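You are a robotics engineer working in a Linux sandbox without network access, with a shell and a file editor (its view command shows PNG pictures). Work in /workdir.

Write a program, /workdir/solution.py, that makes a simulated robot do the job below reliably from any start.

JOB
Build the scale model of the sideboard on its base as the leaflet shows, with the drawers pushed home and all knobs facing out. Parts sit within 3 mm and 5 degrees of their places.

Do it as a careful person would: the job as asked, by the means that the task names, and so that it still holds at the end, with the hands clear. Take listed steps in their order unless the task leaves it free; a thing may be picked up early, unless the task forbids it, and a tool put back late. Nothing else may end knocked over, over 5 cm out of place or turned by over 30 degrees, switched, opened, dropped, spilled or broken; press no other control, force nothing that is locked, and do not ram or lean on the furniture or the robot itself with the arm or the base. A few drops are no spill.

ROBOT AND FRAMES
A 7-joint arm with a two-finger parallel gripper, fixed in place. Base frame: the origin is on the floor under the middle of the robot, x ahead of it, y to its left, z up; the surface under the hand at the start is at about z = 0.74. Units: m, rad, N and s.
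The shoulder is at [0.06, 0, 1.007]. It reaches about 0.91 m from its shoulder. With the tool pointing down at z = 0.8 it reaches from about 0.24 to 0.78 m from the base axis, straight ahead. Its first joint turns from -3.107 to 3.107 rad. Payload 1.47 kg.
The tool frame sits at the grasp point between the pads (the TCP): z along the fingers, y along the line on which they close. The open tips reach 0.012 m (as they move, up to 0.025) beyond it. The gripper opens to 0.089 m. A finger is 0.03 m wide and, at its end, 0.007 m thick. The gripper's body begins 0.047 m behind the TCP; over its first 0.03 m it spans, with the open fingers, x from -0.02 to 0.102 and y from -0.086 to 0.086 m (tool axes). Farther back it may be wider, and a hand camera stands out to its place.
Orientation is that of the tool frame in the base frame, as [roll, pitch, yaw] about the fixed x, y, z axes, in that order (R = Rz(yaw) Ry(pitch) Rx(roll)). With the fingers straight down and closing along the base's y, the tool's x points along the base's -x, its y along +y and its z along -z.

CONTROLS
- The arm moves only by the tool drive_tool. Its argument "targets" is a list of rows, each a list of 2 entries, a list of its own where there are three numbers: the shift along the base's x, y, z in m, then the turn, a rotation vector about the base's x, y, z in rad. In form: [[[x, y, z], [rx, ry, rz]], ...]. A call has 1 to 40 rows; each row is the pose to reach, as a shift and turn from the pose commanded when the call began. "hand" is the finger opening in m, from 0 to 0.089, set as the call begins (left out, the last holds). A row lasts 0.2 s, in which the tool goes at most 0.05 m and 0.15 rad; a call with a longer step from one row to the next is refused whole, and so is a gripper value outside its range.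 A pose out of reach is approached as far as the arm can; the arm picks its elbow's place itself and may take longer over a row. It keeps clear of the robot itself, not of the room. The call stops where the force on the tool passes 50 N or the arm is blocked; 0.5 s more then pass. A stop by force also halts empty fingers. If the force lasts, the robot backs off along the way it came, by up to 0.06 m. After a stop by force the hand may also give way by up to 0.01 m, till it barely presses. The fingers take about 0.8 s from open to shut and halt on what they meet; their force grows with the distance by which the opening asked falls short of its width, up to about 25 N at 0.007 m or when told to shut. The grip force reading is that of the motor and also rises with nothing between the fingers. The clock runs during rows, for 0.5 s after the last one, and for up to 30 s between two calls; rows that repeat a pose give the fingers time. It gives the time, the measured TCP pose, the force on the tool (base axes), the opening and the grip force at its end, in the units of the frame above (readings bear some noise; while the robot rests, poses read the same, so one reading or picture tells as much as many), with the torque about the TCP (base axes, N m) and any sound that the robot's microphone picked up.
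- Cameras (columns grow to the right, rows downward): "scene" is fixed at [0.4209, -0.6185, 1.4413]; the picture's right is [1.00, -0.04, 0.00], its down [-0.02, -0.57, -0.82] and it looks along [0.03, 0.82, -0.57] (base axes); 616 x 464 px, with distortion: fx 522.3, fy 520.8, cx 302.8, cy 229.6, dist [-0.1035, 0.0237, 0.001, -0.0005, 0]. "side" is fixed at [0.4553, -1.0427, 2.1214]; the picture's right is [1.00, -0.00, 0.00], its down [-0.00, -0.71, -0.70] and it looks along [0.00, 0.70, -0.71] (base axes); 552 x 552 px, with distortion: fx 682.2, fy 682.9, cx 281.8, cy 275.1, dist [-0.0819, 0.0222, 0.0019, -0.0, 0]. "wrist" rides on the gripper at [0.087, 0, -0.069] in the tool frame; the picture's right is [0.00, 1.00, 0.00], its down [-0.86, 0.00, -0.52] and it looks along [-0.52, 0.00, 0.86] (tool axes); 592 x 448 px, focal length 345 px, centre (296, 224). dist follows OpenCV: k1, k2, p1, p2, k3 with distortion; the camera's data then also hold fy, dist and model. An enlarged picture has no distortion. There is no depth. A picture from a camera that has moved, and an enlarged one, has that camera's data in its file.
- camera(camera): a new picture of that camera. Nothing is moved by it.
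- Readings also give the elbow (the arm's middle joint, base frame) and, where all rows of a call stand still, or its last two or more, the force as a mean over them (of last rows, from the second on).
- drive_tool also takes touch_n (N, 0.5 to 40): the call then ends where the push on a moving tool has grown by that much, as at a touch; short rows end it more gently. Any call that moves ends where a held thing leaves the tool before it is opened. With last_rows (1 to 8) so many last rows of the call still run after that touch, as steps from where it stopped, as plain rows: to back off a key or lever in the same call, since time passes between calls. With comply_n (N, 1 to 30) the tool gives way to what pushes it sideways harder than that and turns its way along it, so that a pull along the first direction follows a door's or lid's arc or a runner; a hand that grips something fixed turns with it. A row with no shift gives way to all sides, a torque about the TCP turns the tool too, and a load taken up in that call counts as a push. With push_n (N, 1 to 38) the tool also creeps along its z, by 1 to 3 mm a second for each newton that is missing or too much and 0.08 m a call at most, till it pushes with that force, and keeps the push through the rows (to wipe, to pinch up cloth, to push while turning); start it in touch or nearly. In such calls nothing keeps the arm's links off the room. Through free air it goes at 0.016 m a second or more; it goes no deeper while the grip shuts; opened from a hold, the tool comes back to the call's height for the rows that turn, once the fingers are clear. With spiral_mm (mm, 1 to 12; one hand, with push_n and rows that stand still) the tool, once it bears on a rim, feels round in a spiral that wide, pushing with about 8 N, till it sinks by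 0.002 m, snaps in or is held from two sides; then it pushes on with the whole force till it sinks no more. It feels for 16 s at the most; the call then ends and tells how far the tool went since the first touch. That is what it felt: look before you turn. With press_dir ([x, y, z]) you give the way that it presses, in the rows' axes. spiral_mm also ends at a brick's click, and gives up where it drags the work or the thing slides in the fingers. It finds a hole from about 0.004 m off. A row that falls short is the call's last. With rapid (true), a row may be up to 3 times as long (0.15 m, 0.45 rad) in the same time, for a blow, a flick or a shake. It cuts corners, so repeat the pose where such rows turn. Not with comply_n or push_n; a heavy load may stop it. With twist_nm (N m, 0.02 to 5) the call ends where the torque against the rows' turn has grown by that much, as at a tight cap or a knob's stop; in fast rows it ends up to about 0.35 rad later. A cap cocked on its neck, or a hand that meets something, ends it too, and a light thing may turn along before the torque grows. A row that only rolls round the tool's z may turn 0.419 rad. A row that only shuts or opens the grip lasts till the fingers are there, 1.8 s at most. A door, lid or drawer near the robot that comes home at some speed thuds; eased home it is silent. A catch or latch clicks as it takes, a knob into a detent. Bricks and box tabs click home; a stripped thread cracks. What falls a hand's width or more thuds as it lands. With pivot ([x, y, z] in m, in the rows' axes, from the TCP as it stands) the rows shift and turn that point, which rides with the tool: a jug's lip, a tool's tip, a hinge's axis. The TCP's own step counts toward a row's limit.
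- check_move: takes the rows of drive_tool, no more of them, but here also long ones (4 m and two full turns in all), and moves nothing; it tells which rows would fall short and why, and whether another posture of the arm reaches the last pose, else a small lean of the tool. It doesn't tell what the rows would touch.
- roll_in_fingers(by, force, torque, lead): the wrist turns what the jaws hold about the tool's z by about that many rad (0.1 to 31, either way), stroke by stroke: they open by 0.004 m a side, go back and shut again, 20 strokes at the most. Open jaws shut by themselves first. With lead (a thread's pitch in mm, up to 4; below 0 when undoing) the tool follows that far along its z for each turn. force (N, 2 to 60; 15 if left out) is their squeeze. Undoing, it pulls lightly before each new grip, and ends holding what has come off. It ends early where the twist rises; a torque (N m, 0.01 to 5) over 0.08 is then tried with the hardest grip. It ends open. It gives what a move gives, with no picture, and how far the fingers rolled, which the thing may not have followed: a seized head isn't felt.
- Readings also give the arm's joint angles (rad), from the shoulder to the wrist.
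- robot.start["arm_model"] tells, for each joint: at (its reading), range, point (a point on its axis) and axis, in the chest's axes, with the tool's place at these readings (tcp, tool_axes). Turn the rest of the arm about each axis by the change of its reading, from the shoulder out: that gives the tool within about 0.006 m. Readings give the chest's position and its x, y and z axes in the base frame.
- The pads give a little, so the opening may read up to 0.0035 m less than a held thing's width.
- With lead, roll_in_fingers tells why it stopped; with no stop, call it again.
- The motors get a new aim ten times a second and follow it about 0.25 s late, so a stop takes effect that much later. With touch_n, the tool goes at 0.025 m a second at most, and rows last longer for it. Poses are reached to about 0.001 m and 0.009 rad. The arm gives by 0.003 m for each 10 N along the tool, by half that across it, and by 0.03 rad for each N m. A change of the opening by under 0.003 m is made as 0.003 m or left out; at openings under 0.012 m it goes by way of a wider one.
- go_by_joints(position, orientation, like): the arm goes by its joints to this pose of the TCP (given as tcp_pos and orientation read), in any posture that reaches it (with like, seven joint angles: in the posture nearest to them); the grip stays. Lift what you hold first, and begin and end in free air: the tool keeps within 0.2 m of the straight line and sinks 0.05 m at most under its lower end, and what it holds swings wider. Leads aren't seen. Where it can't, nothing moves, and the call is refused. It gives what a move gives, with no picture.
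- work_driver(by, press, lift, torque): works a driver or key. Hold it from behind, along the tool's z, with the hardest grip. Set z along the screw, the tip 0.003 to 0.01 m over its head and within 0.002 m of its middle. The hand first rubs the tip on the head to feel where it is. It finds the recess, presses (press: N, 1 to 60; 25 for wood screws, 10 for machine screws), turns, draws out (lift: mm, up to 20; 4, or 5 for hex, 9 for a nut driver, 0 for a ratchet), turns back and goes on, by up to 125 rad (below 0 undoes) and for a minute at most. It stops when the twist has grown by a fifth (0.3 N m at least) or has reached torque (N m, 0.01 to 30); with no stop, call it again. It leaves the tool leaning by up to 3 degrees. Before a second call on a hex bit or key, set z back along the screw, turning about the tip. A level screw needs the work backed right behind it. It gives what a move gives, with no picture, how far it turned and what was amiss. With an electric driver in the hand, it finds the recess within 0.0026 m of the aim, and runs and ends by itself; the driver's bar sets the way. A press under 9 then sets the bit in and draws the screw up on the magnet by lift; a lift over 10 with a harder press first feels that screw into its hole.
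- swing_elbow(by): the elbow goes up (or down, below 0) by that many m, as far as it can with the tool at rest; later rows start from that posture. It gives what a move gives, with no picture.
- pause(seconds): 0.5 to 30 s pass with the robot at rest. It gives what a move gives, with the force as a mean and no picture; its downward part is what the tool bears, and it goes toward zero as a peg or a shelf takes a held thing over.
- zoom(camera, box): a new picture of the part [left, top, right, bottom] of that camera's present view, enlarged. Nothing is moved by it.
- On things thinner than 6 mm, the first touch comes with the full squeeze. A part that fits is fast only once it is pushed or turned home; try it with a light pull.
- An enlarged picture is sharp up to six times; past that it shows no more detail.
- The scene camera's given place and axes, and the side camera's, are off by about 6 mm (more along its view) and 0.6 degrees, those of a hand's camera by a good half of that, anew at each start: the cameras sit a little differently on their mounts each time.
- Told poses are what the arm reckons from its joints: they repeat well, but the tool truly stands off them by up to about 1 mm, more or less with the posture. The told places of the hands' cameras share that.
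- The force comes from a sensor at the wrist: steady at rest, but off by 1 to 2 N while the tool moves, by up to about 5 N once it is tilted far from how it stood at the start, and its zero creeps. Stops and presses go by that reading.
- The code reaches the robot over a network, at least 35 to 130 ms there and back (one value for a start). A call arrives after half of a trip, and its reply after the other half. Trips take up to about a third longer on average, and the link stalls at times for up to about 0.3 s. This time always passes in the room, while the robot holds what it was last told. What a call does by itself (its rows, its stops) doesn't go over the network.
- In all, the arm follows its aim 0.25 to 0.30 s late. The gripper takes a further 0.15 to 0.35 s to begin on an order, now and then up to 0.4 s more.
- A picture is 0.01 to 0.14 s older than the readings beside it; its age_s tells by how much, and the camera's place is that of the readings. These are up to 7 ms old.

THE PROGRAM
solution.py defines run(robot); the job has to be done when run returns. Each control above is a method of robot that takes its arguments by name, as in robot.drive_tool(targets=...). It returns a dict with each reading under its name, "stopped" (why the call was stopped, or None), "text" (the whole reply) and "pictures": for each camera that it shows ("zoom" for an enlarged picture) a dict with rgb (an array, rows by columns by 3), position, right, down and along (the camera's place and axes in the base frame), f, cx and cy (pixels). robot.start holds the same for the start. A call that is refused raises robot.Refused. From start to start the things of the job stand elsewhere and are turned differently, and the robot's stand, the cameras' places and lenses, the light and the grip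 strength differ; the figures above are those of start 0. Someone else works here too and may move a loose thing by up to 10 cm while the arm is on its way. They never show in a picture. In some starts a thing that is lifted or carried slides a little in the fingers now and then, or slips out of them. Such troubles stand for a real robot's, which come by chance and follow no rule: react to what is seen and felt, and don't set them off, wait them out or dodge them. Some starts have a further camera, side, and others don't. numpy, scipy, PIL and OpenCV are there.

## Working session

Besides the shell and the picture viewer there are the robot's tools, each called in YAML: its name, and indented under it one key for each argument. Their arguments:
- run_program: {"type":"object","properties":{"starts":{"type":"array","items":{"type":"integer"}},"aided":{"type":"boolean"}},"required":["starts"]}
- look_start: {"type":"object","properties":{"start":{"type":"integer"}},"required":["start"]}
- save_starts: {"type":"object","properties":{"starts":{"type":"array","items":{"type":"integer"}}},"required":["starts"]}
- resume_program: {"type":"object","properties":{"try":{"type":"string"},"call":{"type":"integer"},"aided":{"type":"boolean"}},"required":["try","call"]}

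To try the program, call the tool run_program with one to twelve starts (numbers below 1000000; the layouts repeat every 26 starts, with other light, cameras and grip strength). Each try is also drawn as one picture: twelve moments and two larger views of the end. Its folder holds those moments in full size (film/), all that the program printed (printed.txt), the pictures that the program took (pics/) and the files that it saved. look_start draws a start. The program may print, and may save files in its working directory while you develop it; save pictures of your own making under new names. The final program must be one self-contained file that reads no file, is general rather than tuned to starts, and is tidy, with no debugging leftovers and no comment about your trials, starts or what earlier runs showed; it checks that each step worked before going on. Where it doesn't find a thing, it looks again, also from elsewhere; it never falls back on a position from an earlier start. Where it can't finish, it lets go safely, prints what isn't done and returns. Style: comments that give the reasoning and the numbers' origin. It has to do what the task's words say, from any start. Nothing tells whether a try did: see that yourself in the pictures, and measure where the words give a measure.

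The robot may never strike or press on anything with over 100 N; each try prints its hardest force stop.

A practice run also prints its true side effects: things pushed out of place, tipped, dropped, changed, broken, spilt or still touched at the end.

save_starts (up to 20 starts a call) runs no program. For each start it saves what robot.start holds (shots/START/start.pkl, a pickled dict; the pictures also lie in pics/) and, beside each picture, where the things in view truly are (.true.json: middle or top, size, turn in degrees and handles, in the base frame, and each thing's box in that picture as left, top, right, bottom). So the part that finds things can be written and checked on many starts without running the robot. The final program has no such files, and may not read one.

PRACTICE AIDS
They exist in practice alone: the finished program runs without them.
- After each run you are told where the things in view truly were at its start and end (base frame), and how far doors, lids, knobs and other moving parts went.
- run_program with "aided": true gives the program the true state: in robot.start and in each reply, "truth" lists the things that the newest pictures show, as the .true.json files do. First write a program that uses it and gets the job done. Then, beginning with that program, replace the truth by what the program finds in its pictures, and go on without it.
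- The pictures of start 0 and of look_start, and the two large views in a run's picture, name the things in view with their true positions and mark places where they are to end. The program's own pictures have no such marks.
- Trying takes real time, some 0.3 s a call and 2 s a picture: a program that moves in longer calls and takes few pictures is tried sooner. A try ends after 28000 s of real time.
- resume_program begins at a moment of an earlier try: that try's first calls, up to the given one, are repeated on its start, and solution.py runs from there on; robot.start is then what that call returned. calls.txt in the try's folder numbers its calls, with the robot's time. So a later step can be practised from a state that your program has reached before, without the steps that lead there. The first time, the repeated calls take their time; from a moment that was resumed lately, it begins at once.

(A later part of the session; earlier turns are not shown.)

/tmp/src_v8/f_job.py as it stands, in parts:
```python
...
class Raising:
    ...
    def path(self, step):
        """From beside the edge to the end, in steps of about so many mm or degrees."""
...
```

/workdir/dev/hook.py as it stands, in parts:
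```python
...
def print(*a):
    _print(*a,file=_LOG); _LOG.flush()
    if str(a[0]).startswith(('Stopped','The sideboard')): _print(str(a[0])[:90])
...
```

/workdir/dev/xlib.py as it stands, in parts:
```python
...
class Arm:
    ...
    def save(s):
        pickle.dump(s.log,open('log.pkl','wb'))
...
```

run_program:
  starts: [25,286,289,292,295,298,301,304,307,310,313,316]

```text
start 25: the program ran to its end; ended at 1168 s after 740 calls; force stops 0; side effects: none; picture: runs/059_start25/film.png
truly, at the start (base frame, m): model end middle [0.035, 0.503, 0.8], turned -28.0 degrees; model divider middle [-0.006, 0.524, 0.8], turned -28.0 degrees; model divider middle [0.076, 0.481, 0.8], turned -28.0 degrees; model divider middle [0.157, 0.438, 0.8], turned -28.0 degrees; model end middle [0.117, 0.46, 0.8], turned 152.0 degrees; wide model shelf middle [0.159, 0.638, 0.761], turned -33.0 degrees; wide model backboard middle [0.615, 0.121, 0.793], turned -48.0 degrees; narrow model shelf middle [0.25, 0.578, 0.761], turned -33.0 degrees; narrow model backboard middle [0.558, 0.07, 0.793], turned -48.0 degrees; narrow model shelf middle [0.303, 0.658, 0.761], turned -33.0 degrees; narrow model backboard middle [0.586, 0.095, 0.793], turned -48.0 degrees; wide model shelf middle [0.212, 0.718, 0.761], turned -33.0 degrees; wide model backboard middle [0.643, 0.146, 0.793], turned -48.0 degrees; model drawer middle [0.626, -0.071, 0.76], turned -39.0 degrees; model drawer middle [0.743, -0.022, 0.76], turned 166.0 degrees; model drawer middle [0.879, 0.18, 0.76], turned 38.0 degrees
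truly, at the end (base frame, m): model end middle [0.292, 0.465, 0.817], turned -45.0 degrees; model divider middle [0.465, 0.292, 0.817], turned -45.0 degrees; model divider middle [0.414, 0.343, 0.817], turned -45.0 degrees; model divider middle [0.363, 0.394, 0.817], turned -45.0 degrees; model end middle [0.536, 0.221, 0.817], turned 135.0 degrees; wide model shelf middle [0.327, 0.43, 0.817], turned -45.0 degrees; wide model backboard middle [0.526, 0.281, 0.817], turned 135.0 degrees; narrow model shelf middle [0.389, 0.369, 0.817], turned -45.0 degrees; narrow model backboard middle [0.464, 0.343, 0.817], turned 135.0 degrees; narrow model shelf middle [0.44, 0.318, 0.817], turned -45.0 degrees; narrow model backboard middle [0.413, 0.394, 0.817], turned -45.0 degrees; wide model shelf middle [0.501, 0.256, 0.817], turned -45.0 degrees; wide model backboard middle [0.351, 0.455, 0.817], turned 135.0 degrees; model drawer middle [0.382, 0.364, 0.792], turned -45.0 degrees; model drawer middle [0.434, 0.312, 0.792], turned -45.0 degrees; model drawer middle [0.383, 0.363, 0.84], turned -45.0 degrees
Trying again: the part slipped out of the fingers.
Trying again: the part slipped out of the fingers.
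The sideboard is built.

start 286: the program ran to its end; ended at 909 s after 614 calls; force stops 0; side effects: none; picture: runs/059_start286/film.png
truly, at the start (base frame, m): model end middle [-0.001, 0.512, 0.8], turned -50.0 degrees; model divider middle [-0.03, 0.547, 0.8], turned -50.0 degrees; model divider middle [0.029, 0.476, 0.8], turned -50.0 degrees; model divider middle [0.089, 0.406, 0.8], turned -50.0 degrees; model end middle [0.059, 0.441, 0.8], turned 130.0 degrees; wide model shelf middle [0.105, 0.662, 0.761], turned -65.0 degrees; wide model backboard middle [0.622, 0.127, 0.793], turned -47.0 degrees; narrow model shelf middle [0.151, 0.563, 0.761], turned -65.0 degrees; narrow model backboard middle [0.566, 0.076, 0.793], turned -47.0 degrees; narrow model shelf middle [0.238, 0.603, 0.761], turned -65.0 degrees; narrow model backboard middle [0.594, 0.101, 0.793], turned -47.0 degrees; wide model shelf middle [0.192, 0.702, 0.761], turned -65.0 degrees; wide model backboard middle [0.65, 0.153, 0.793], turned -47.0 degrees; model drawer middle [0.705, -0.038, 0.76], turned -101.0 degrees; model drawer middle [0.824, 0.173, 0.76], turned 14.0 degrees; model drawer middle [0.609, 0.307, 0.76], turned 51.0 degrees
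truly, at the end (base frame, m): model end middle [0.292, 0.465, 0.817], turned -45.0 degrees; model divider middle [0.363, 0.394, 0.817], turned -45.0 degrees; model divider middle [0.414, 0.343, 0.817], turned -45.0 degrees; model divider middle [0.465, 0.292, 0.817], turned -45.0 degrees; model end middle [0.536, 0.222, 0.817], turned 135.0 degrees; wide model shelf middle [0.327, 0.43, 0.817], turned -45.0 degrees; wide model backboard middle [0.526, 0.281, 0.817], turned 135.0 degrees; narrow model shelf middle [0.389, 0.369, 0.817], turned -45.0 degrees; narrow model backboard middle [0.464, 0.343, 0.817], turned 135.0 degrees; narrow model shelf middle [0.44, 0.318, 0.817], turned -45.0 degrees; narrow model backboard middle [0.414, 0.394, 0.817], turned 135.0 degrees; wide model shelf middle [0.501, 0.256, 0.817], turned -45.0 degrees; wide model backboard middle [0.352, 0.455, 0.817], turned 135.0 degrees; model drawer middle [0.383, 0.363, 0.792], turned -45.0 degrees; model drawer middle [0.383, 0.363, 0.84], turned -45.0 degrees; model drawer middle [0.434, 0.312, 0.792], turned -45.0 degrees
The sideboard is built.

start 289: the program ran to its end; ended at 1034 s after 673 calls; force stops 0; side effects: none; picture: runs/059_start289/film.png
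truly, at the start (base frame, m): model end middle [0.366, 0.269, 0.8], turned -88.0 degrees; model divider middle [0.365, 0.314, 0.8], turned -88.0 degrees; model divider middle [0.367, 0.222, 0.8], turned -88.0 degrees; model divider middle [0.37, 0.13, 0.8], turned -88.0 degrees; model end middle [0.369, 0.176, 0.8], turned 92.0 degrees; wide model shelf middle [0.554, 0.325, 0.761], turned -113.0 degrees; wide model backboard middle [0.448, -0.39, 0.793], turned -90.0 degrees; narrow model shelf middle [0.511, 0.225, 0.761], turned -113.0 degrees; narrow model backboard middle [0.372, -0.39, 0.793], turned -90.0 degrees; narrow model shelf middle [0.6, 0.188, 0.761], turned -113.0 degrees; narrow model backboard middle [0.41, -0.39, 0.793], turned -90.0 degrees; wide model shelf middle [0.642, 0.288, 0.761], turned -113.0 degrees; wide model backboard middle [0.486, -0.391, 0.793], turned -90.0 degrees; model drawer middle [0.59, -0.358, 0.76], turned 113.0 degrees; model drawer middle [0.442, -0.566, 0.76], turned 73.0 degrees; model drawer middle [0.678, -0.521, 0.76], turned 150.0 degrees
truly, at the end (base frame, m): model end middle [0.485, 0.072, 0.817], turned -90.0 degrees; model divider middle [0.486, -0.172, 0.817], turned -90.0 degrees; model divider middle [0.486, -0.1, 0.817], turned -90.0 degrees; model divider middle [0.486, -0.028, 0.817], turned -90.0 degrees; model end middle [0.486, -0.272, 0.817], turned 90.0 degrees; wide model shelf middle [0.486, 0.024, 0.817], turned -90.0 degrees; wide model backboard middle [0.521, 0.023, 0.817], turned -90.0 degrees; narrow model shelf middle [0.486, -0.063, 0.817], turned -90.0 degrees; narrow model backboard middle [0.521, -0.064, 0.817], turned -90.0 degrees; narrow model shelf middle [0.486, -0.136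, 0.817], turned -90.0 degrees; narrow model backboard middle [0.521, -0.136, 0.817], turned -90.0 degrees; wide model shelf middle [0.486, -0.223, 0.817], turned -90.0 degrees; wide model backboard middle [0.521, -0.223, 0.817], turned -90.0 degrees; model drawer middle [0.477, -0.136, 0.792], turned -90.0 degrees; model drawer middle [0.477, -0.064, 0.792], turned -90.0 degrees; model drawer middle [0.477, -0.064, 0.84], turned -90.0 degrees
Trying again: the drawer is not where it was.
The sideboard is built.

start 292: the program ran to its end; ended at 1022 s after 669 calls; force stops 0; side effects: none; picture: runs/059_start292/film.png
truly, at the start (base frame, m): model end middle [0.023, 0.517, 0.8], turned -38.0 degrees; model divider middle [-0.013, 0.545, 0.8], turned -38.0 degrees; model divider middle [0.059, 0.488, 0.8], turned -38.0 degrees; model divider middle [0.131, 0.431, 0.8], turned -38.0 degrees; model end middle [0.096, 0.46, 0.8], turned 142.0 degrees; wide model shelf middle [0.145, 0.632, 0.761], turned -50.0 degrees; wide model backboard middle [0.619, 0.16, 0.793], turned -49.0 degrees; narrow model shelf middle [0.216, 0.548, 0.761], turned -50.0 degrees; narrow model backboard middle [0.562, 0.109, 0.793], turned -49.0 degrees; narrow model shelf middle [0.289, 0.61, 0.761], turned -50.0 degrees; narrow model backboard middle [0.59, 0.134, 0.793], turned -49.0 degrees; wide model shelf middle [0.219, 0.694, 0.761], turned -50.0 degrees; wide model backboard middle [0.647, 0.185, 0.793], turned -49.0 degrees; model drawer middle [0.904, 0.144, 0.76], turned -4.0 degrees; model drawer middle [0.501, -0.045, 0.76], turned 61.0 degrees; model drawer middle [0.601, 0.334, 0.76], turned -132.0 degrees
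truly, at the end (base frame, m): model end middle [0.292, 0.465, 0.817], turned -45.0 degrees; model divider middle [0.465, 0.292, 0.817], turned -45.0 degrees; model divider middle [0.414, 0.343, 0.817], turned -45.0 degrees; model divider middle [0.363, 0.394, 0.817], turned -45.0 degrees; model end middle [0.536, 0.222, 0.817], turned 135.0 degrees; wide model shelf middle [0.327, 0.43, 0.817], turned -45.0 degrees; wide model backboard middle [0.526, 0.281, 0.817], turned 135.0 degrees; narrow model shelf middle [0.389, 0.369, 0.817], turned -45.0 degrees; narrow model backboard middle [0.464, 0.343, 0.817], turned 135.0 degrees; narrow model shelf middle [0.44, 0.318, 0.817], turned -45.0 degrees; narrow model backboard middle [0.414, 0.394, 0.817], turned 135.0 degrees; wide model shelf middle [0.501, 0.256, 0.817], turned -45.0 degrees; wide model backboard middle [0.352, 0.455, 0.817], turned 135.0 degrees; model drawer middle [0.383, 0.363, 0.84], turned -45.0 degrees; model drawer middle [0.433, 0.312, 0.792], turned -45.0 degrees; model drawer middle [0.383, 0.363, 0.792], turned -45.0 degrees
Trying again: the part slipped out of the fingers.
The sideboard is built.

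start 295: the program ran to its end; ended at 1233 s after 721 calls; force stops 0; side effects: none; picture: runs/059_start295/film.png
truly, at the start (base frame, m): model end middle [0.036, 0.49, 0.8], turned -39.0 degrees; model divider middle [0.001, 0.519, 0.8], turned -39.0 degrees; model divider middle [0.072, 0.461, 0.8], turned -39.0 degrees; model divider middle [0.143, 0.402, 0.8], turned -39.0 degrees; model end middle [0.108, 0.431, 0.8], turned 141.0 degrees; wide model shelf middle [0.097, 0.589, 0.761], turned -43.0 degrees; wide model backboard middle [0.608, 0.067, 0.793], turned -71.0 degrees; narrow model shelf middle [0.177, 0.514, 0.761], turned -43.0 degrees; narrow model backboard middle [0.536, 0.043, 0.793], turned -71.0 degrees; narrow model shelf middle [0.243, 0.584, 0.761], turned -43.0 degrees; narrow model backboard middle [0.572, 0.055, 0.793], turned -71.0 degrees; wide model shelf middle [0.163, 0.659, 0.761], turned -43.0 degrees; wide model backboard middle [0.644, 0.079, 0.793], turned -71.0 degrees; model drawer middle [0.706, -0.098, 0.76], turned -48.0 degrees; model drawer middle [0.724, 0.215, 0.76], turned 132.0 degrees; model drawer middle [0.842, 0.064, 0.76], turned -154.0 degrees
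truly, at the end (base frame, m): model end middle [0.292, 0.465, 0.817], turned -45.0 degrees; model divider middle [0.465, 0.292, 0.817], turned -45.0 degrees; model divider middle [0.414, 0.343, 0.817], turned -45.0 degrees; model divider middle [0.363, 0.394, 0.817], turned -45.0 degrees; model end middle [0.536, 0.222, 0.817], turned 135.0 degrees; wide model shelf middle [0.327, 0.43, 0.817], turned -45.0 degrees; wide model backboard middle [0.526, 0.281, 0.817], turned 135.0 degrees; narrow model shelf middle [0.389, 0.369, 0.817], turned -45.0 degrees; narrow model backboard middle [0.464, 0.343, 0.817], turned 135.0 degrees; narrow model shelf middle [0.439, 0.318, 0.817], turned -45.0 degrees; narrow model backboard middle [0.413, 0.394, 0.817], turned 135.0 degrees; wide model shelf middle [0.501, 0.257, 0.817], turned -45.0 degrees; wide model backboard middle [0.352, 0.455, 0.817], turned 135.0 degrees; model drawer middle [0.383, 0.363, 0.792], turned -45.0 degrees; model drawer middle [0.433, 0.312, 0.792], turned -45.0 degrees; model drawer middle [0.383, 0.363, 0.84], turned -45.0 degrees
Trying again: the part slipped out of the fingers.
Trying again: the part slipped out of the fingers.
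The sideboard is built.

start 298: the program ran to its end; ended at 1025 s after 653 calls; force stops 0; side effects: none; picture: runs/059_start298/film.png
truly, at the start (base frame, m): model end middle [0.122, 0.581, 0.8], turned -50.0 degrees; model divider middle [0.093, 0.616, 0.8], turned -50.0 degrees; model divider middle [0.152, 0.545, 0.8], turned -50.0 degrees; model divider middle [0.211, 0.475, 0.8], turned -50.0 degrees; model end middle [0.182, 0.51, 0.8], turned 130.0 degrees; wide model shelf middle [0.231, 0.617, 0.761], turned -45.0 degrees; wide model backboard middle [0.738, 0.161, 0.793], turned -33.0 degrees; narrow model shelf middle [0.308, 0.54, 0.761], turned -45.0 degrees; narrow model backboard middle [0.696, 0.098, 0.793], turned -33.0 degrees; narrow model shelf middle [0.376, 0.607, 0.761], turned -45.0 degrees; narrow model backboard middle [0.717, 0.13, 0.793], turned -33.0 degrees; wide model shelf middle [0.299, 0.684, 0.761], turned -45.0 degrees; wide model backboard middle [0.759, 0.193, 0.793], turned -33.0 degrees; model drawer middle [0.749, -0.089, 0.76], turned -56.0 degrees; model drawer middle [0.849, 0.022, 0.76], turned -153.0 degrees; model drawer middle [0.911, 0.199, 0.76], turned 22.0 degrees
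truly, at the end (base frame, m): model end middle [0.398, 0.5, 0.817], turned -45.0 degrees; model divider middle [0.469, 0.43, 0.817], turned -45.0 degrees; model divider middle [0.52, 0.379, 0.817], turned -45.0 degrees; model divider middle [0.571, 0.328, 0.817], turned -45.0 degrees; model end middle [0.642, 0.257, 0.817], turned 135.0 degrees; wide model shelf middle [0.433, 0.466, 0.817], turned -45.0 degrees; wide model backboard middle [0.458, 0.49, 0.817], turned -45.0 degrees; narrow model shelf middle [0.495, 0.404, 0.817], turned -45.0 degrees; narrow model backboard middle [0.52, 0.429, 0.817], turned -45.0 degrees; narrow model shelf middle [0.546, 0.353, 0.817], turned -45.0 degrees; narrow model backboard middle [0.571, 0.378, 0.817], turned -45.0 degrees; wide model shelf middle [0.607, 0.292, 0.817], turned -45.0 degrees; wide model backboard middle [0.632, 0.316, 0.817], turned -45.0 degrees; model drawer middle [0.489, 0.398, 0.792], turned -45.0 degrees; model drawer middle [0.54, 0.347, 0.792], turned -45.0 degrees; model drawer middle [0.489, 0.398, 0.84], turned -45.0 degrees
The sideboard is built.

start 301: the program ran to its end; ended at 913 s after 624 calls; force stops 0; side effects: none; picture: runs/059_start301/film.png
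truly, at the start (base frame, m): model end middle [0.015, 0.549, 0.8], turned -59.0 degrees; model divider middle [-0.008, 0.588, 0.8], turned -59.0 degrees; model divider middle [0.039, 0.509, 0.8], turned -59.0 degrees; model divider middle [0.085, 0.43, 0.8], turned -59.0 degrees; model end middle [0.062, 0.469, 0.8], turned 121.0 degrees; wide model shelf middle [0.155, 0.652, 0.761], turned -38.0 degrees; wide model backboard middle [0.658, 0.118, 0.793], turned -53.0 degrees; narrow model shelf middle [0.24, 0.584, 0.761], turned -38.0 degrees; narrow model backboard middle [0.597, 0.072, 0.793], turned -53.0 degrees; narrow model shelf middle [0.3, 0.659, 0.761], turned -38.0 degrees; narrow model backboard middle [0.628, 0.095, 0.793], turned -53.0 degrees; wide model shelf middle [0.215, 0.727, 0.761], turned -38.0 degrees; wide model backboard middle [0.688, 0.141, 0.793], turned -53.0 degrees; model drawer middle [0.632, -0.09, 0.76], turned -123.0 degrees; model drawer middle [0.764, 0.204, 0.76], turned -43.0 degrees; model drawer middle [0.881, 0.124, 0.76], turned -142.0 degrees
truly, at the end (base frame, m): model end middle [0.292, 0.465, 0.817], turned -45.0 degrees; model divider middle [0.363, 0.394, 0.817], turned -45.0 degrees; model divider middle [0.414, 0.343, 0.817], turned -45.0 degrees; model divider middle [0.465, 0.292, 0.817], turned -45.0 degrees; model end middle [0.536, 0.222, 0.817], turned 135.0 degrees; wide model shelf middle [0.327, 0.431, 0.817], turned -45.0 degrees; wide model backboard middle [0.525, 0.281, 0.817], turned 135.0 degrees; narrow model shelf middle [0.389, 0.369, 0.817], turned -45.0 degrees; narrow model backboard middle [0.464, 0.343, 0.817], turned 135.0 degrees; narrow model shelf middle [0.44, 0.318, 0.817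], turned -45.0 degrees; narrow model backboard middle [0.413, 0.394, 0.817], turned 135.0 degrees; wide model shelf middle [0.501, 0.256, 0.817], turned -45.0 degrees; wide model backboard middle [0.352, 0.455, 0.817], turned 135.0 degrees; model drawer middle [0.383, 0.363, 0.792], turned -45.0 degrees; model drawer middle [0.433, 0.312, 0.792], turned -45.0 degrees; model drawer middle [0.383, 0.363, 0.84], turned -45.0 degrees
The sideboard is built.

start 304: the program ran to its end; ended at 1297 s after 760 calls; force stops 0; side effects: none; picture: runs/059_start304/film.png
truly, at the start (base frame, m): model end middle [0.049, 0.543, 0.8], turned -51.0 degrees; model divider middle [0.021, 0.579, 0.8], turned -51.0 degrees; model divider middle [0.078, 0.507, 0.8], turned -51.0 degrees; model divider middle [0.136, 0.436, 0.8], turned -51.0 degrees; model end middle [0.108, 0.471, 0.8], turned 129.0 degrees; wide model shelf middle [0.151, 0.604, 0.761], turned -47.0 degrees; wide model backboard middle [0.579, 0.113, 0.793], turned -34.0 degrees; narrow model shelf middle [0.226, 0.525, 0.761], turned -47.0 degrees; narrow model backboard middle [0.536, 0.05, 0.793], turned -34.0 degrees; narrow model shelf middle [0.296, 0.591, 0.761], turned -47.0 degrees; narrow model backboard middle [0.558, 0.081, 0.793], turned -34.0 degrees; wide model shelf middle [0.221, 0.67, 0.761], turned -47.0 degrees; wide model backboard middle [0.601, 0.144, 0.793], turned -34.0 degrees; model drawer middle [0.653, -0.116, 0.76], turned 177.0 degrees; model drawer middle [0.783, 0.153, 0.76], turned 15.0 degrees; model drawer middle [0.766, -0.034, 0.76], turned 71.0 degrees
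truly, at the end (base frame, m): model end middle [0.292, 0.465, 0.817], turned -45.0 degrees; model divider middle [0.363, 0.394, 0.817], turned -45.0 degrees; model divider middle [0.414, 0.343, 0.817], turned -45.0 degrees; model divider middle [0.465, 0.292, 0.817], turned -45.0 degrees; model end middle [0.536, 0.222, 0.817], turned 135.0 degrees; wide model shelf middle [0.327, 0.431, 0.817], turned -45.0 degrees; wide model backboard middle [0.352, 0.455, 0.817], turned -45.0 degrees; narrow model shelf middle [0.389, 0.369, 0.817], turned -45.0 degrees; narrow model backboard middle [0.414, 0.394, 0.817], turned -45.0 degrees; narrow model shelf middle [0.44, 0.318, 0.817], turned -45.0 degrees; narrow model backboard middle [0.464, 0.343, 0.817], turned -45.0 degrees; wide model shelf middle [0.501, 0.256, 0.817], turned -45.0 degrees; wide model backboard middle [0.526, 0.281, 0.817], turned -45.0 degrees; model drawer middle [0.383, 0.363, 0.792], turned -45.0 degrees; model drawer middle [0.433, 0.312, 0.792], turned -45.0 degrees; model drawer middle [0.383, 0.363, 0.84], turned -45.0 degrees
Trying again: the part slipped out of the fingers.
Trying again: the part slipped out of the fingers.
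Trying again: the part slipped out of the fingers.
The sideboard is built.

start 307: the program ran to its end; ended at 975 s after 666 calls; force stops 0; side effects: none; picture: runs/059_start307/film.png
truly, at the start (base frame, m): model end middle [0.153, 0.49, 0.8], turned -43.0 degrees; model divider middle [0.12, 0.521, 0.8], turned -43.0 degrees; model divider middle [0.187, 0.458, 0.8], turned -43.0 degrees; model divider middle [0.254, 0.395, 0.8], turned -43.0 degrees; model end middle [0.221, 0.426, 0.8], turned 137.0 degrees; wide model shelf middle [0.313, 0.58, 0.761], turned -20.0 degrees; wide model backboard middle [0.712, 0.036, 0.793], turned -50.0 degrees; narrow model shelf middle [0.416, 0.543, 0.761], turned -20.0 degrees; narrow model backboard middle [0.654, -0.013, 0.793], turned -50.0 degrees; narrow model shelf middle [0.448, 0.633, 0.761], turned -20.0 degrees; narrow model backboard middle [0.683, 0.012, 0.793], turned -50.0 degrees; wide model shelf middle [0.345, 0.67, 0.761], turned -20.0 degrees; wide model backboard middle [0.741, 0.061, 0.793], turned -50.0 degrees; model drawer middle [0.89, -0.083, 0.76], turned -172.0 degrees; model drawer middle [0.889, 0.111, 0.76], turned -177.0 degrees; model drawer middle [0.758, -0.167, 0.76], turned 81.0 degrees
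truly, at the end (base frame, m): model end middle [0.434, 0.394, 0.817], turned -45.0 degrees; model divider middle [0.606, 0.222, 0.817], turned -45.0 degrees; model divider middle [0.556, 0.273, 0.817], turned -45.0 degrees; model divider middle [0.505, 0.323, 0.817], turned -45.0 degrees; model end middle [0.677, 0.151, 0.817], turned 135.0 degrees; wide model shelf middle [0.469, 0.36, 0.817], turned -45.0 degrees; wide model backboard middle [0.668, 0.21, 0.817], turned 135.0 degrees; narrow model shelf middle [0.531, 0.298, 0.817], turned -45.0 degrees; narrow model backboard middle [0.606, 0.272, 0.817], turned 135.0 degrees; narrow model shelf middle [0.581, 0.247, 0.817], turned -45.0 degrees; narrow model backboard middle [0.555, 0.323, 0.817], turned 135.0 degrees; wide model shelf middle [0.643, 0.185, 0.817], turned -45.0 degrees; wide model backboard middle [0.494, 0.384, 0.817], turned 135.0 degrees; model drawer middle [0.575, 0.241, 0.792], turned -45.0 degrees; model drawer middle [0.524, 0.292, 0.84], turned -45.0 degrees; model drawer middle [0.524, 0.292, 0.792], turned -45.0 degrees
The sideboard is built.

start 310: the program ran to its end; ended at 1032 s after 684 calls; force stops 0; side effects: none; picture: runs/059_start310/film.png
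truly, at the start (base frame, m): model end middle [0.408, 0.542, 0.8], turned -95.0 degrees; model divider middle [0.412, 0.587, 0.8], turned -95.0 degrees; model divider middle [0.404, 0.496, 0.8], turned -95.0 degrees; model divider middle [0.395, 0.404, 0.8], turned -95.0 degrees; model end middle [0.4, 0.449, 0.8], turned 85.0 degrees; wide model shelf middle [0.568, 0.566, 0.761], turned -90.0 degrees; wide model backboard middle [0.654, -0.141, 0.793], turned -88.0 degrees; narrow model shelf middle [0.567, 0.457, 0.761], turned -90.0 degrees; narrow model backboard middle [0.578, -0.144, 0.793], turned -88.0 degrees; narrow model shelf middle [0.663, 0.456, 0.761], turned -90.0 degrees; narrow model backboard middle [0.616, -0.142, 0.793], turned -88.0 degrees; wide model shelf middle [0.664, 0.565, 0.761], turned -90.0 degrees; wide model backboard middle [0.692, -0.139, 0.793], turned -88.0 degrees; model drawer middle [0.358, -0.255, 0.76], turned -64.0 degrees; model drawer middle [0.48, -0.294, 0.76], turned 99.0 degrees; model drawer middle [0.628, -0.321, 0.76], turned 57.0 degrees
truly, at the end (base frame, m): model end middle [0.535, 0.322, 0.817], turned -90.0 degrees; model divider middle [0.535, 0.222, 0.817], turned -90.0 degrees; model divider middle [0.535, 0.151, 0.817], turned -90.0 degrees; model divider middle [0.535, 0.079, 0.817], turned -90.0 degrees; model end middle [0.535, -0.022, 0.817], turned 90.0 degrees; wide model shelf middle [0.535, 0.274, 0.817], turned 90.0 degrees; wide model backboard middle [0.57, 0.274, 0.817], turned -90.0 degrees; narrow model shelf middle [0.536, 0.186, 0.817], turned -90.0 degrees; narrow model backboard middle [0.571, 0.187, 0.817], turned -90.0 degrees; narrow model shelf middle [0.535, 0.115,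 0.817], turned -90.0 degrees; narrow model backboard middle [0.571, 0.115, 0.817], turned -90.0 degrees; wide model shelf middle [0.536, 0.027, 0.817], turned -90.0 degrees; wide model backboard middle [0.571, 0.028, 0.817], turned -90.0 degrees; model drawer middle [0.527, 0.115, 0.792], turned -90.0 degrees; model drawer middle [0.527, 0.187, 0.84], turned -90.0 degrees; model drawer middle [0.527, 0.186, 0.792], turned -90.0 degrees
Trying again: the drawer is not where it was.
The sideboard is built.

start 313: the program ran to its end; ended at 1070 s after 688 calls; force stops 0; side effects: none; picture: runs/059_start313/film.png
truly, at the start (base frame, m): model end middle [0.015, 0.581, 0.8], turned -41.0 degrees; model divider middle [-0.02, 0.611, 0.8], turned -41.0 degrees; model divider middle [0.05, 0.55, 0.8], turned -41.0 degrees; model divider middle [0.119, 0.49, 0.8], turned -41.0 degrees; model end middle [0.085, 0.52, 0.8], turned 139.0 degrees; wide model shelf middle [0.156, 0.706, 0.761], turned -39.0 degrees; wide model backboard middle [0.637, 0.251, 0.793], turned -37.0 degrees; narrow model shelf middle [0.241, 0.638, 0.761], turned -39.0 degrees; narrow model backboard middle [0.591, 0.19, 0.793], turned -37.0 degrees; narrow model shelf middle [0.301, 0.713, 0.761], turned -39.0 degrees; narrow model backboard middle [0.614, 0.22, 0.793], turned -37.0 degrees; wide model shelf middle [0.216, 0.781, 0.761], turned -39.0 degrees; wide model backboard middle [0.659, 0.281, 0.793], turned -37.0 degrees; model drawer middle [0.684, 0.084, 0.76], turned 51.0 degrees; model drawer middle [0.74, 0.34, 0.76], turned -37.0 degrees; model drawer middle [0.844, 0.137, 0.76], turned -44.0 degrees
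truly, at the end (base frame, m): model end middle [0.292, 0.536, 0.817], turned -45.0 degrees; model divider middle [0.465, 0.363, 0.817], turned 135.0 degrees; model divider middle [0.414, 0.414, 0.817], turned -45.0 degrees; model divider middle [0.363, 0.465, 0.817], turned -45.0 degrees; model end middle [0.536, 0.292, 0.817], turned 135.0 degrees; wide model shelf middle [0.327, 0.501, 0.817], turned -45.0 degrees; wide model backboard middle [0.352, 0.526, 0.817], turned -45.0 degrees; narrow model shelf middle [0.389, 0.44, 0.817], turned -45.0 degrees; narrow model backboard middle [0.413, 0.464, 0.817], turned -45.0 degrees; narrow model shelf middle [0.44, 0.389, 0.817], turned -45.0 degrees; narrow model backboard middle [0.464, 0.413, 0.817], turned -45.0 degrees; wide model shelf middle [0.501, 0.327, 0.817], turned -45.0 degrees; wide model backboard middle [0.526, 0.352, 0.817], turned -45.0 degrees; model drawer middle [0.383, 0.434, 0.792], turned -45.0 degrees; model drawer middle [0.433, 0.383, 0.792], turned -45.0 degrees; model drawer middle [0.383, 0.433, 0.84], turned -45.0 degrees
Trying again: the part slipped out of the fingers.
The sideboard is built.

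start 316: the program ran to its end; ended at 931 s after 627 calls; force stops 0; side effects: none; picture: runs/059_start316/film.png
truly, at the start (base frame, m): model end middle [0.127, 0.43, 0.8], turned -40.0 degrees; model divider middle [0.092, 0.459, 0.8], turned -40.0 degrees; model divider middle [0.163, 0.4, 0.8], turned -40.0 degrees; model divider middle [0.233, 0.341, 0.8], turned -40.0 degrees; model end middle [0.198, 0.37, 0.8], turned 140.0 degrees; wide model shelf middle [0.263, 0.561, 0.761], turned -38.0 degrees; wide model backboard middle [0.723, 0.036, 0.793], turned -42.0 degrees; narrow model shelf middle [0.349, 0.494, 0.761], turned -38.0 degrees; narrow model backboard middle [0.672, -0.021, 0.793], turned -42.0 degrees; narrow model shelf middle [0.408, 0.57, 0.761], turned -38.0 degrees; narrow model backboard middle [0.698, 0.007, 0.793], turned -42.0 degrees; wide model shelf middle [0.323, 0.637, 0.761], turned -38.0 degrees; wide model backboard middle [0.748, 0.064, 0.793], turned -42.0 degrees; model drawer middle [0.845, -0.051, 0.76], turned 55.0 degrees; model drawer middle [0.713, -0.213, 0.76], turned -38.0 degrees; model drawer middle [0.755, 0.207, 0.76], turned 167.0 degrees
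truly, at the end (base frame, m): model end middle [0.399, 0.359, 0.817], turned -45.0 degrees; model divider middle [0.571, 0.186, 0.817], turned -45.0 degrees; model divider middle [0.52, 0.237, 0.817], turned -45.0 degrees; model divider middle [0.469, 0.288, 0.817], turned -45.0 degrees; model end middle [0.642, 0.115, 0.817], turned 135.0 degrees; wide model shelf middle [0.434, 0.324, 0.817], turned -45.0 degrees; wide model backboard middle [0.458, 0.349, 0.817], turned -45.0 degrees; narrow model shelf middle [0.495, 0.263, 0.817], turned -45.0 degrees; narrow model backboard middle [0.52, 0.287, 0.817], turned -45.0 degrees; narrow model shelf middle [0.546, 0.212, 0.817], turned -45.0 degrees; narrow model backboard middle [0.571, 0.236, 0.817], turned -45.0 degrees; wide model shelf middle [0.607, 0.15, 0.817], turned -45.0 degrees; wide model backboard middle [0.632, 0.175, 0.817], turned -45.0 degrees; model drawer middle [0.489, 0.257, 0.84], turned -45.0 degrees; model drawer middle [0.489, 0.257, 0.792], turned -45.0 degrees; model drawer middle [0.54, 0.206, 0.792], turned -45.0 degrees
The sideboard is built.
```

View /workdir/runs/059_start25/film.png

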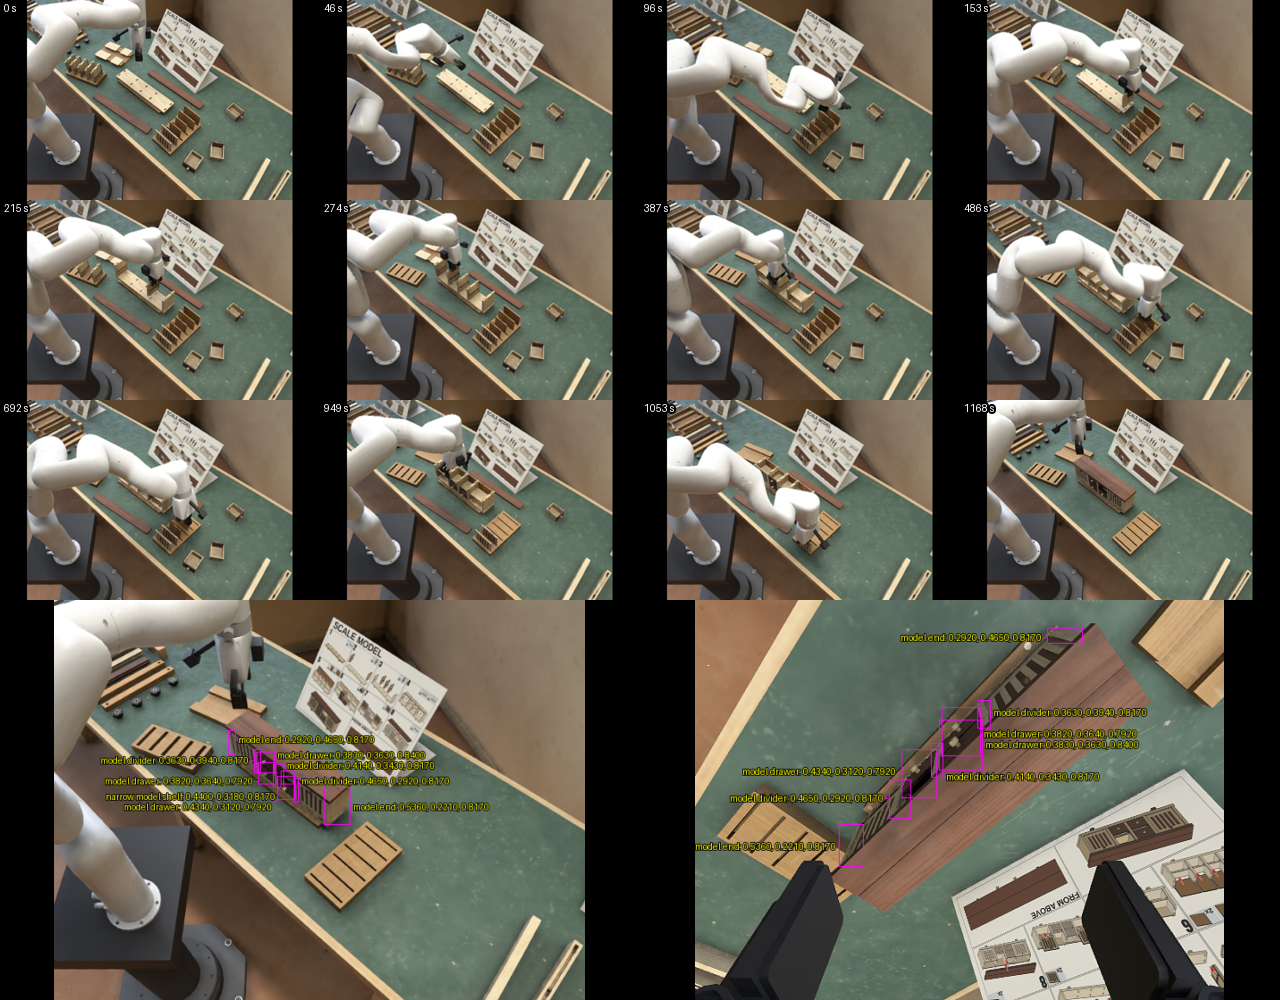

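```bash
cd /workdir && cp solution.py /tmp/solution_v13_plain.py && cp -r src /tmp/src_v13 && ls runs/059_start25 runs/059_start25/film && ls runs/059_start25/pics | tail -12 && dev/py -c "
from PIL import Image
import glob
for f in sorted(glob.glob('runs/059_start25/film/*')): print(f, Image.open(f).size if f.endswith('png') else '')
print(Image.open('runs/059_start25/film.png').size)"
```

```text
runs/059_start25:
calls.txt
film
film.png
pics
printed.txt
solution.py

runs/059_start25/film:
00_0s.png
01_46s.png
02_96s.png
03_153s.png
04_215s.png
05_274s.png
06_387s.png
07_486s.png
08_692s.png
09_949s.png
10_1053s.png
11_1168s.png
783_wrist.json
783_wrist.png
784_zoom.json
784_zoom.png
785_zoom.json
785_zoom.png
786_zoom.json
786_zoom.png
787_zoom.json
787_zoom.png
790_wrist.json
790_wrist.png
runs/059_start25/film/00_0s.png (640, 400)
runs/059_start25/film/01_46s.png (640, 400)
runs/059_start25/film/02_96s.png (640, 400)
runs/059_start25/film/03_153s.png (640, 400)
runs/059_start25/film/04_215s.png (640, 400)
runs/059_start25/film/05_274s.png (640, 400)
runs/059_start25/film/06_387s.png (640, 400)
runs/059_start25/film/07_486s.png (640, 400)
runs/059_start25/film/08_692s.png (640, 400)
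runs/059_start25/film/09_949s.png (640, 400)
runs/059_start25/film/10_1053s.png (640, 400)
runs/059_start25/film/11_1168s.png (640, 400)
(1280, 1000)
```

```bash
cd /workdir && cat > /tmp/endm.py <<'EOF'
import sys, glob, os
from PIL import Image, ImageDraw
run = sys.argv[1]
dirs = sorted(glob.glob(f'runs/{run}_start*'), key=lambda d: int(d.split('start')[1]))
sel = dirs[int(sys.argv[2]):int(sys.argv[3])]
W, H = 500, 378
cols = 4
rows = (len(sel) * 2 + cols - 1) // cols
im = Image.new('RGB', (W * cols, H * rows))
k = 0
for d in sel:
    w = sorted(glob.glob(d + '/pics/*_wrist.png'), key=lambda f: int(os.path.basename(f).split('_')[0]))
    last = sorted(glob.glob(d + '/film/*.png'))[-1]
    for f in (w[-1], last):
        a = Image.open(f).convert('RGB')
        if 'film' in f:
            a = a.crop((100, 40, 540, 372))
        a = a.resize((W, H), Image.LANCZOS)
        ImageDraw.Draw(a).text((4, 4), d.split('/')[1] + ' ' + os.path.basename(f), fill=(255, 255, 0))
        im.paste(a, ((k % cols) * W, (k // cols) * H)); k += 1
im.save(sys.argv[4])
EOF
dev/py /tmp/endm.py 059 0 6 v/e1.png; dev/py /tmp/endm.py 059 6 12 v/e2.png; ls runs/059_start286/pics | tail -24
```

```text
635_wrist.json
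635_wrist.png
636_zoom.json
636_zoom.png
637_zoom.json
637_zoom.png
639_wrist.json
639_wrist.png
640_zoom.json
640_zoom.png
641_zoom.json
641_zoom.png
653_wrist.json
653_wrist.png
654_zoom.json
654_zoom.png
655_zoom.json
655_zoom.png
656_zoom.json
656_zoom.png
657_zoom.json
657_zoom.png
659_wrist.json
659_wrist.png
```

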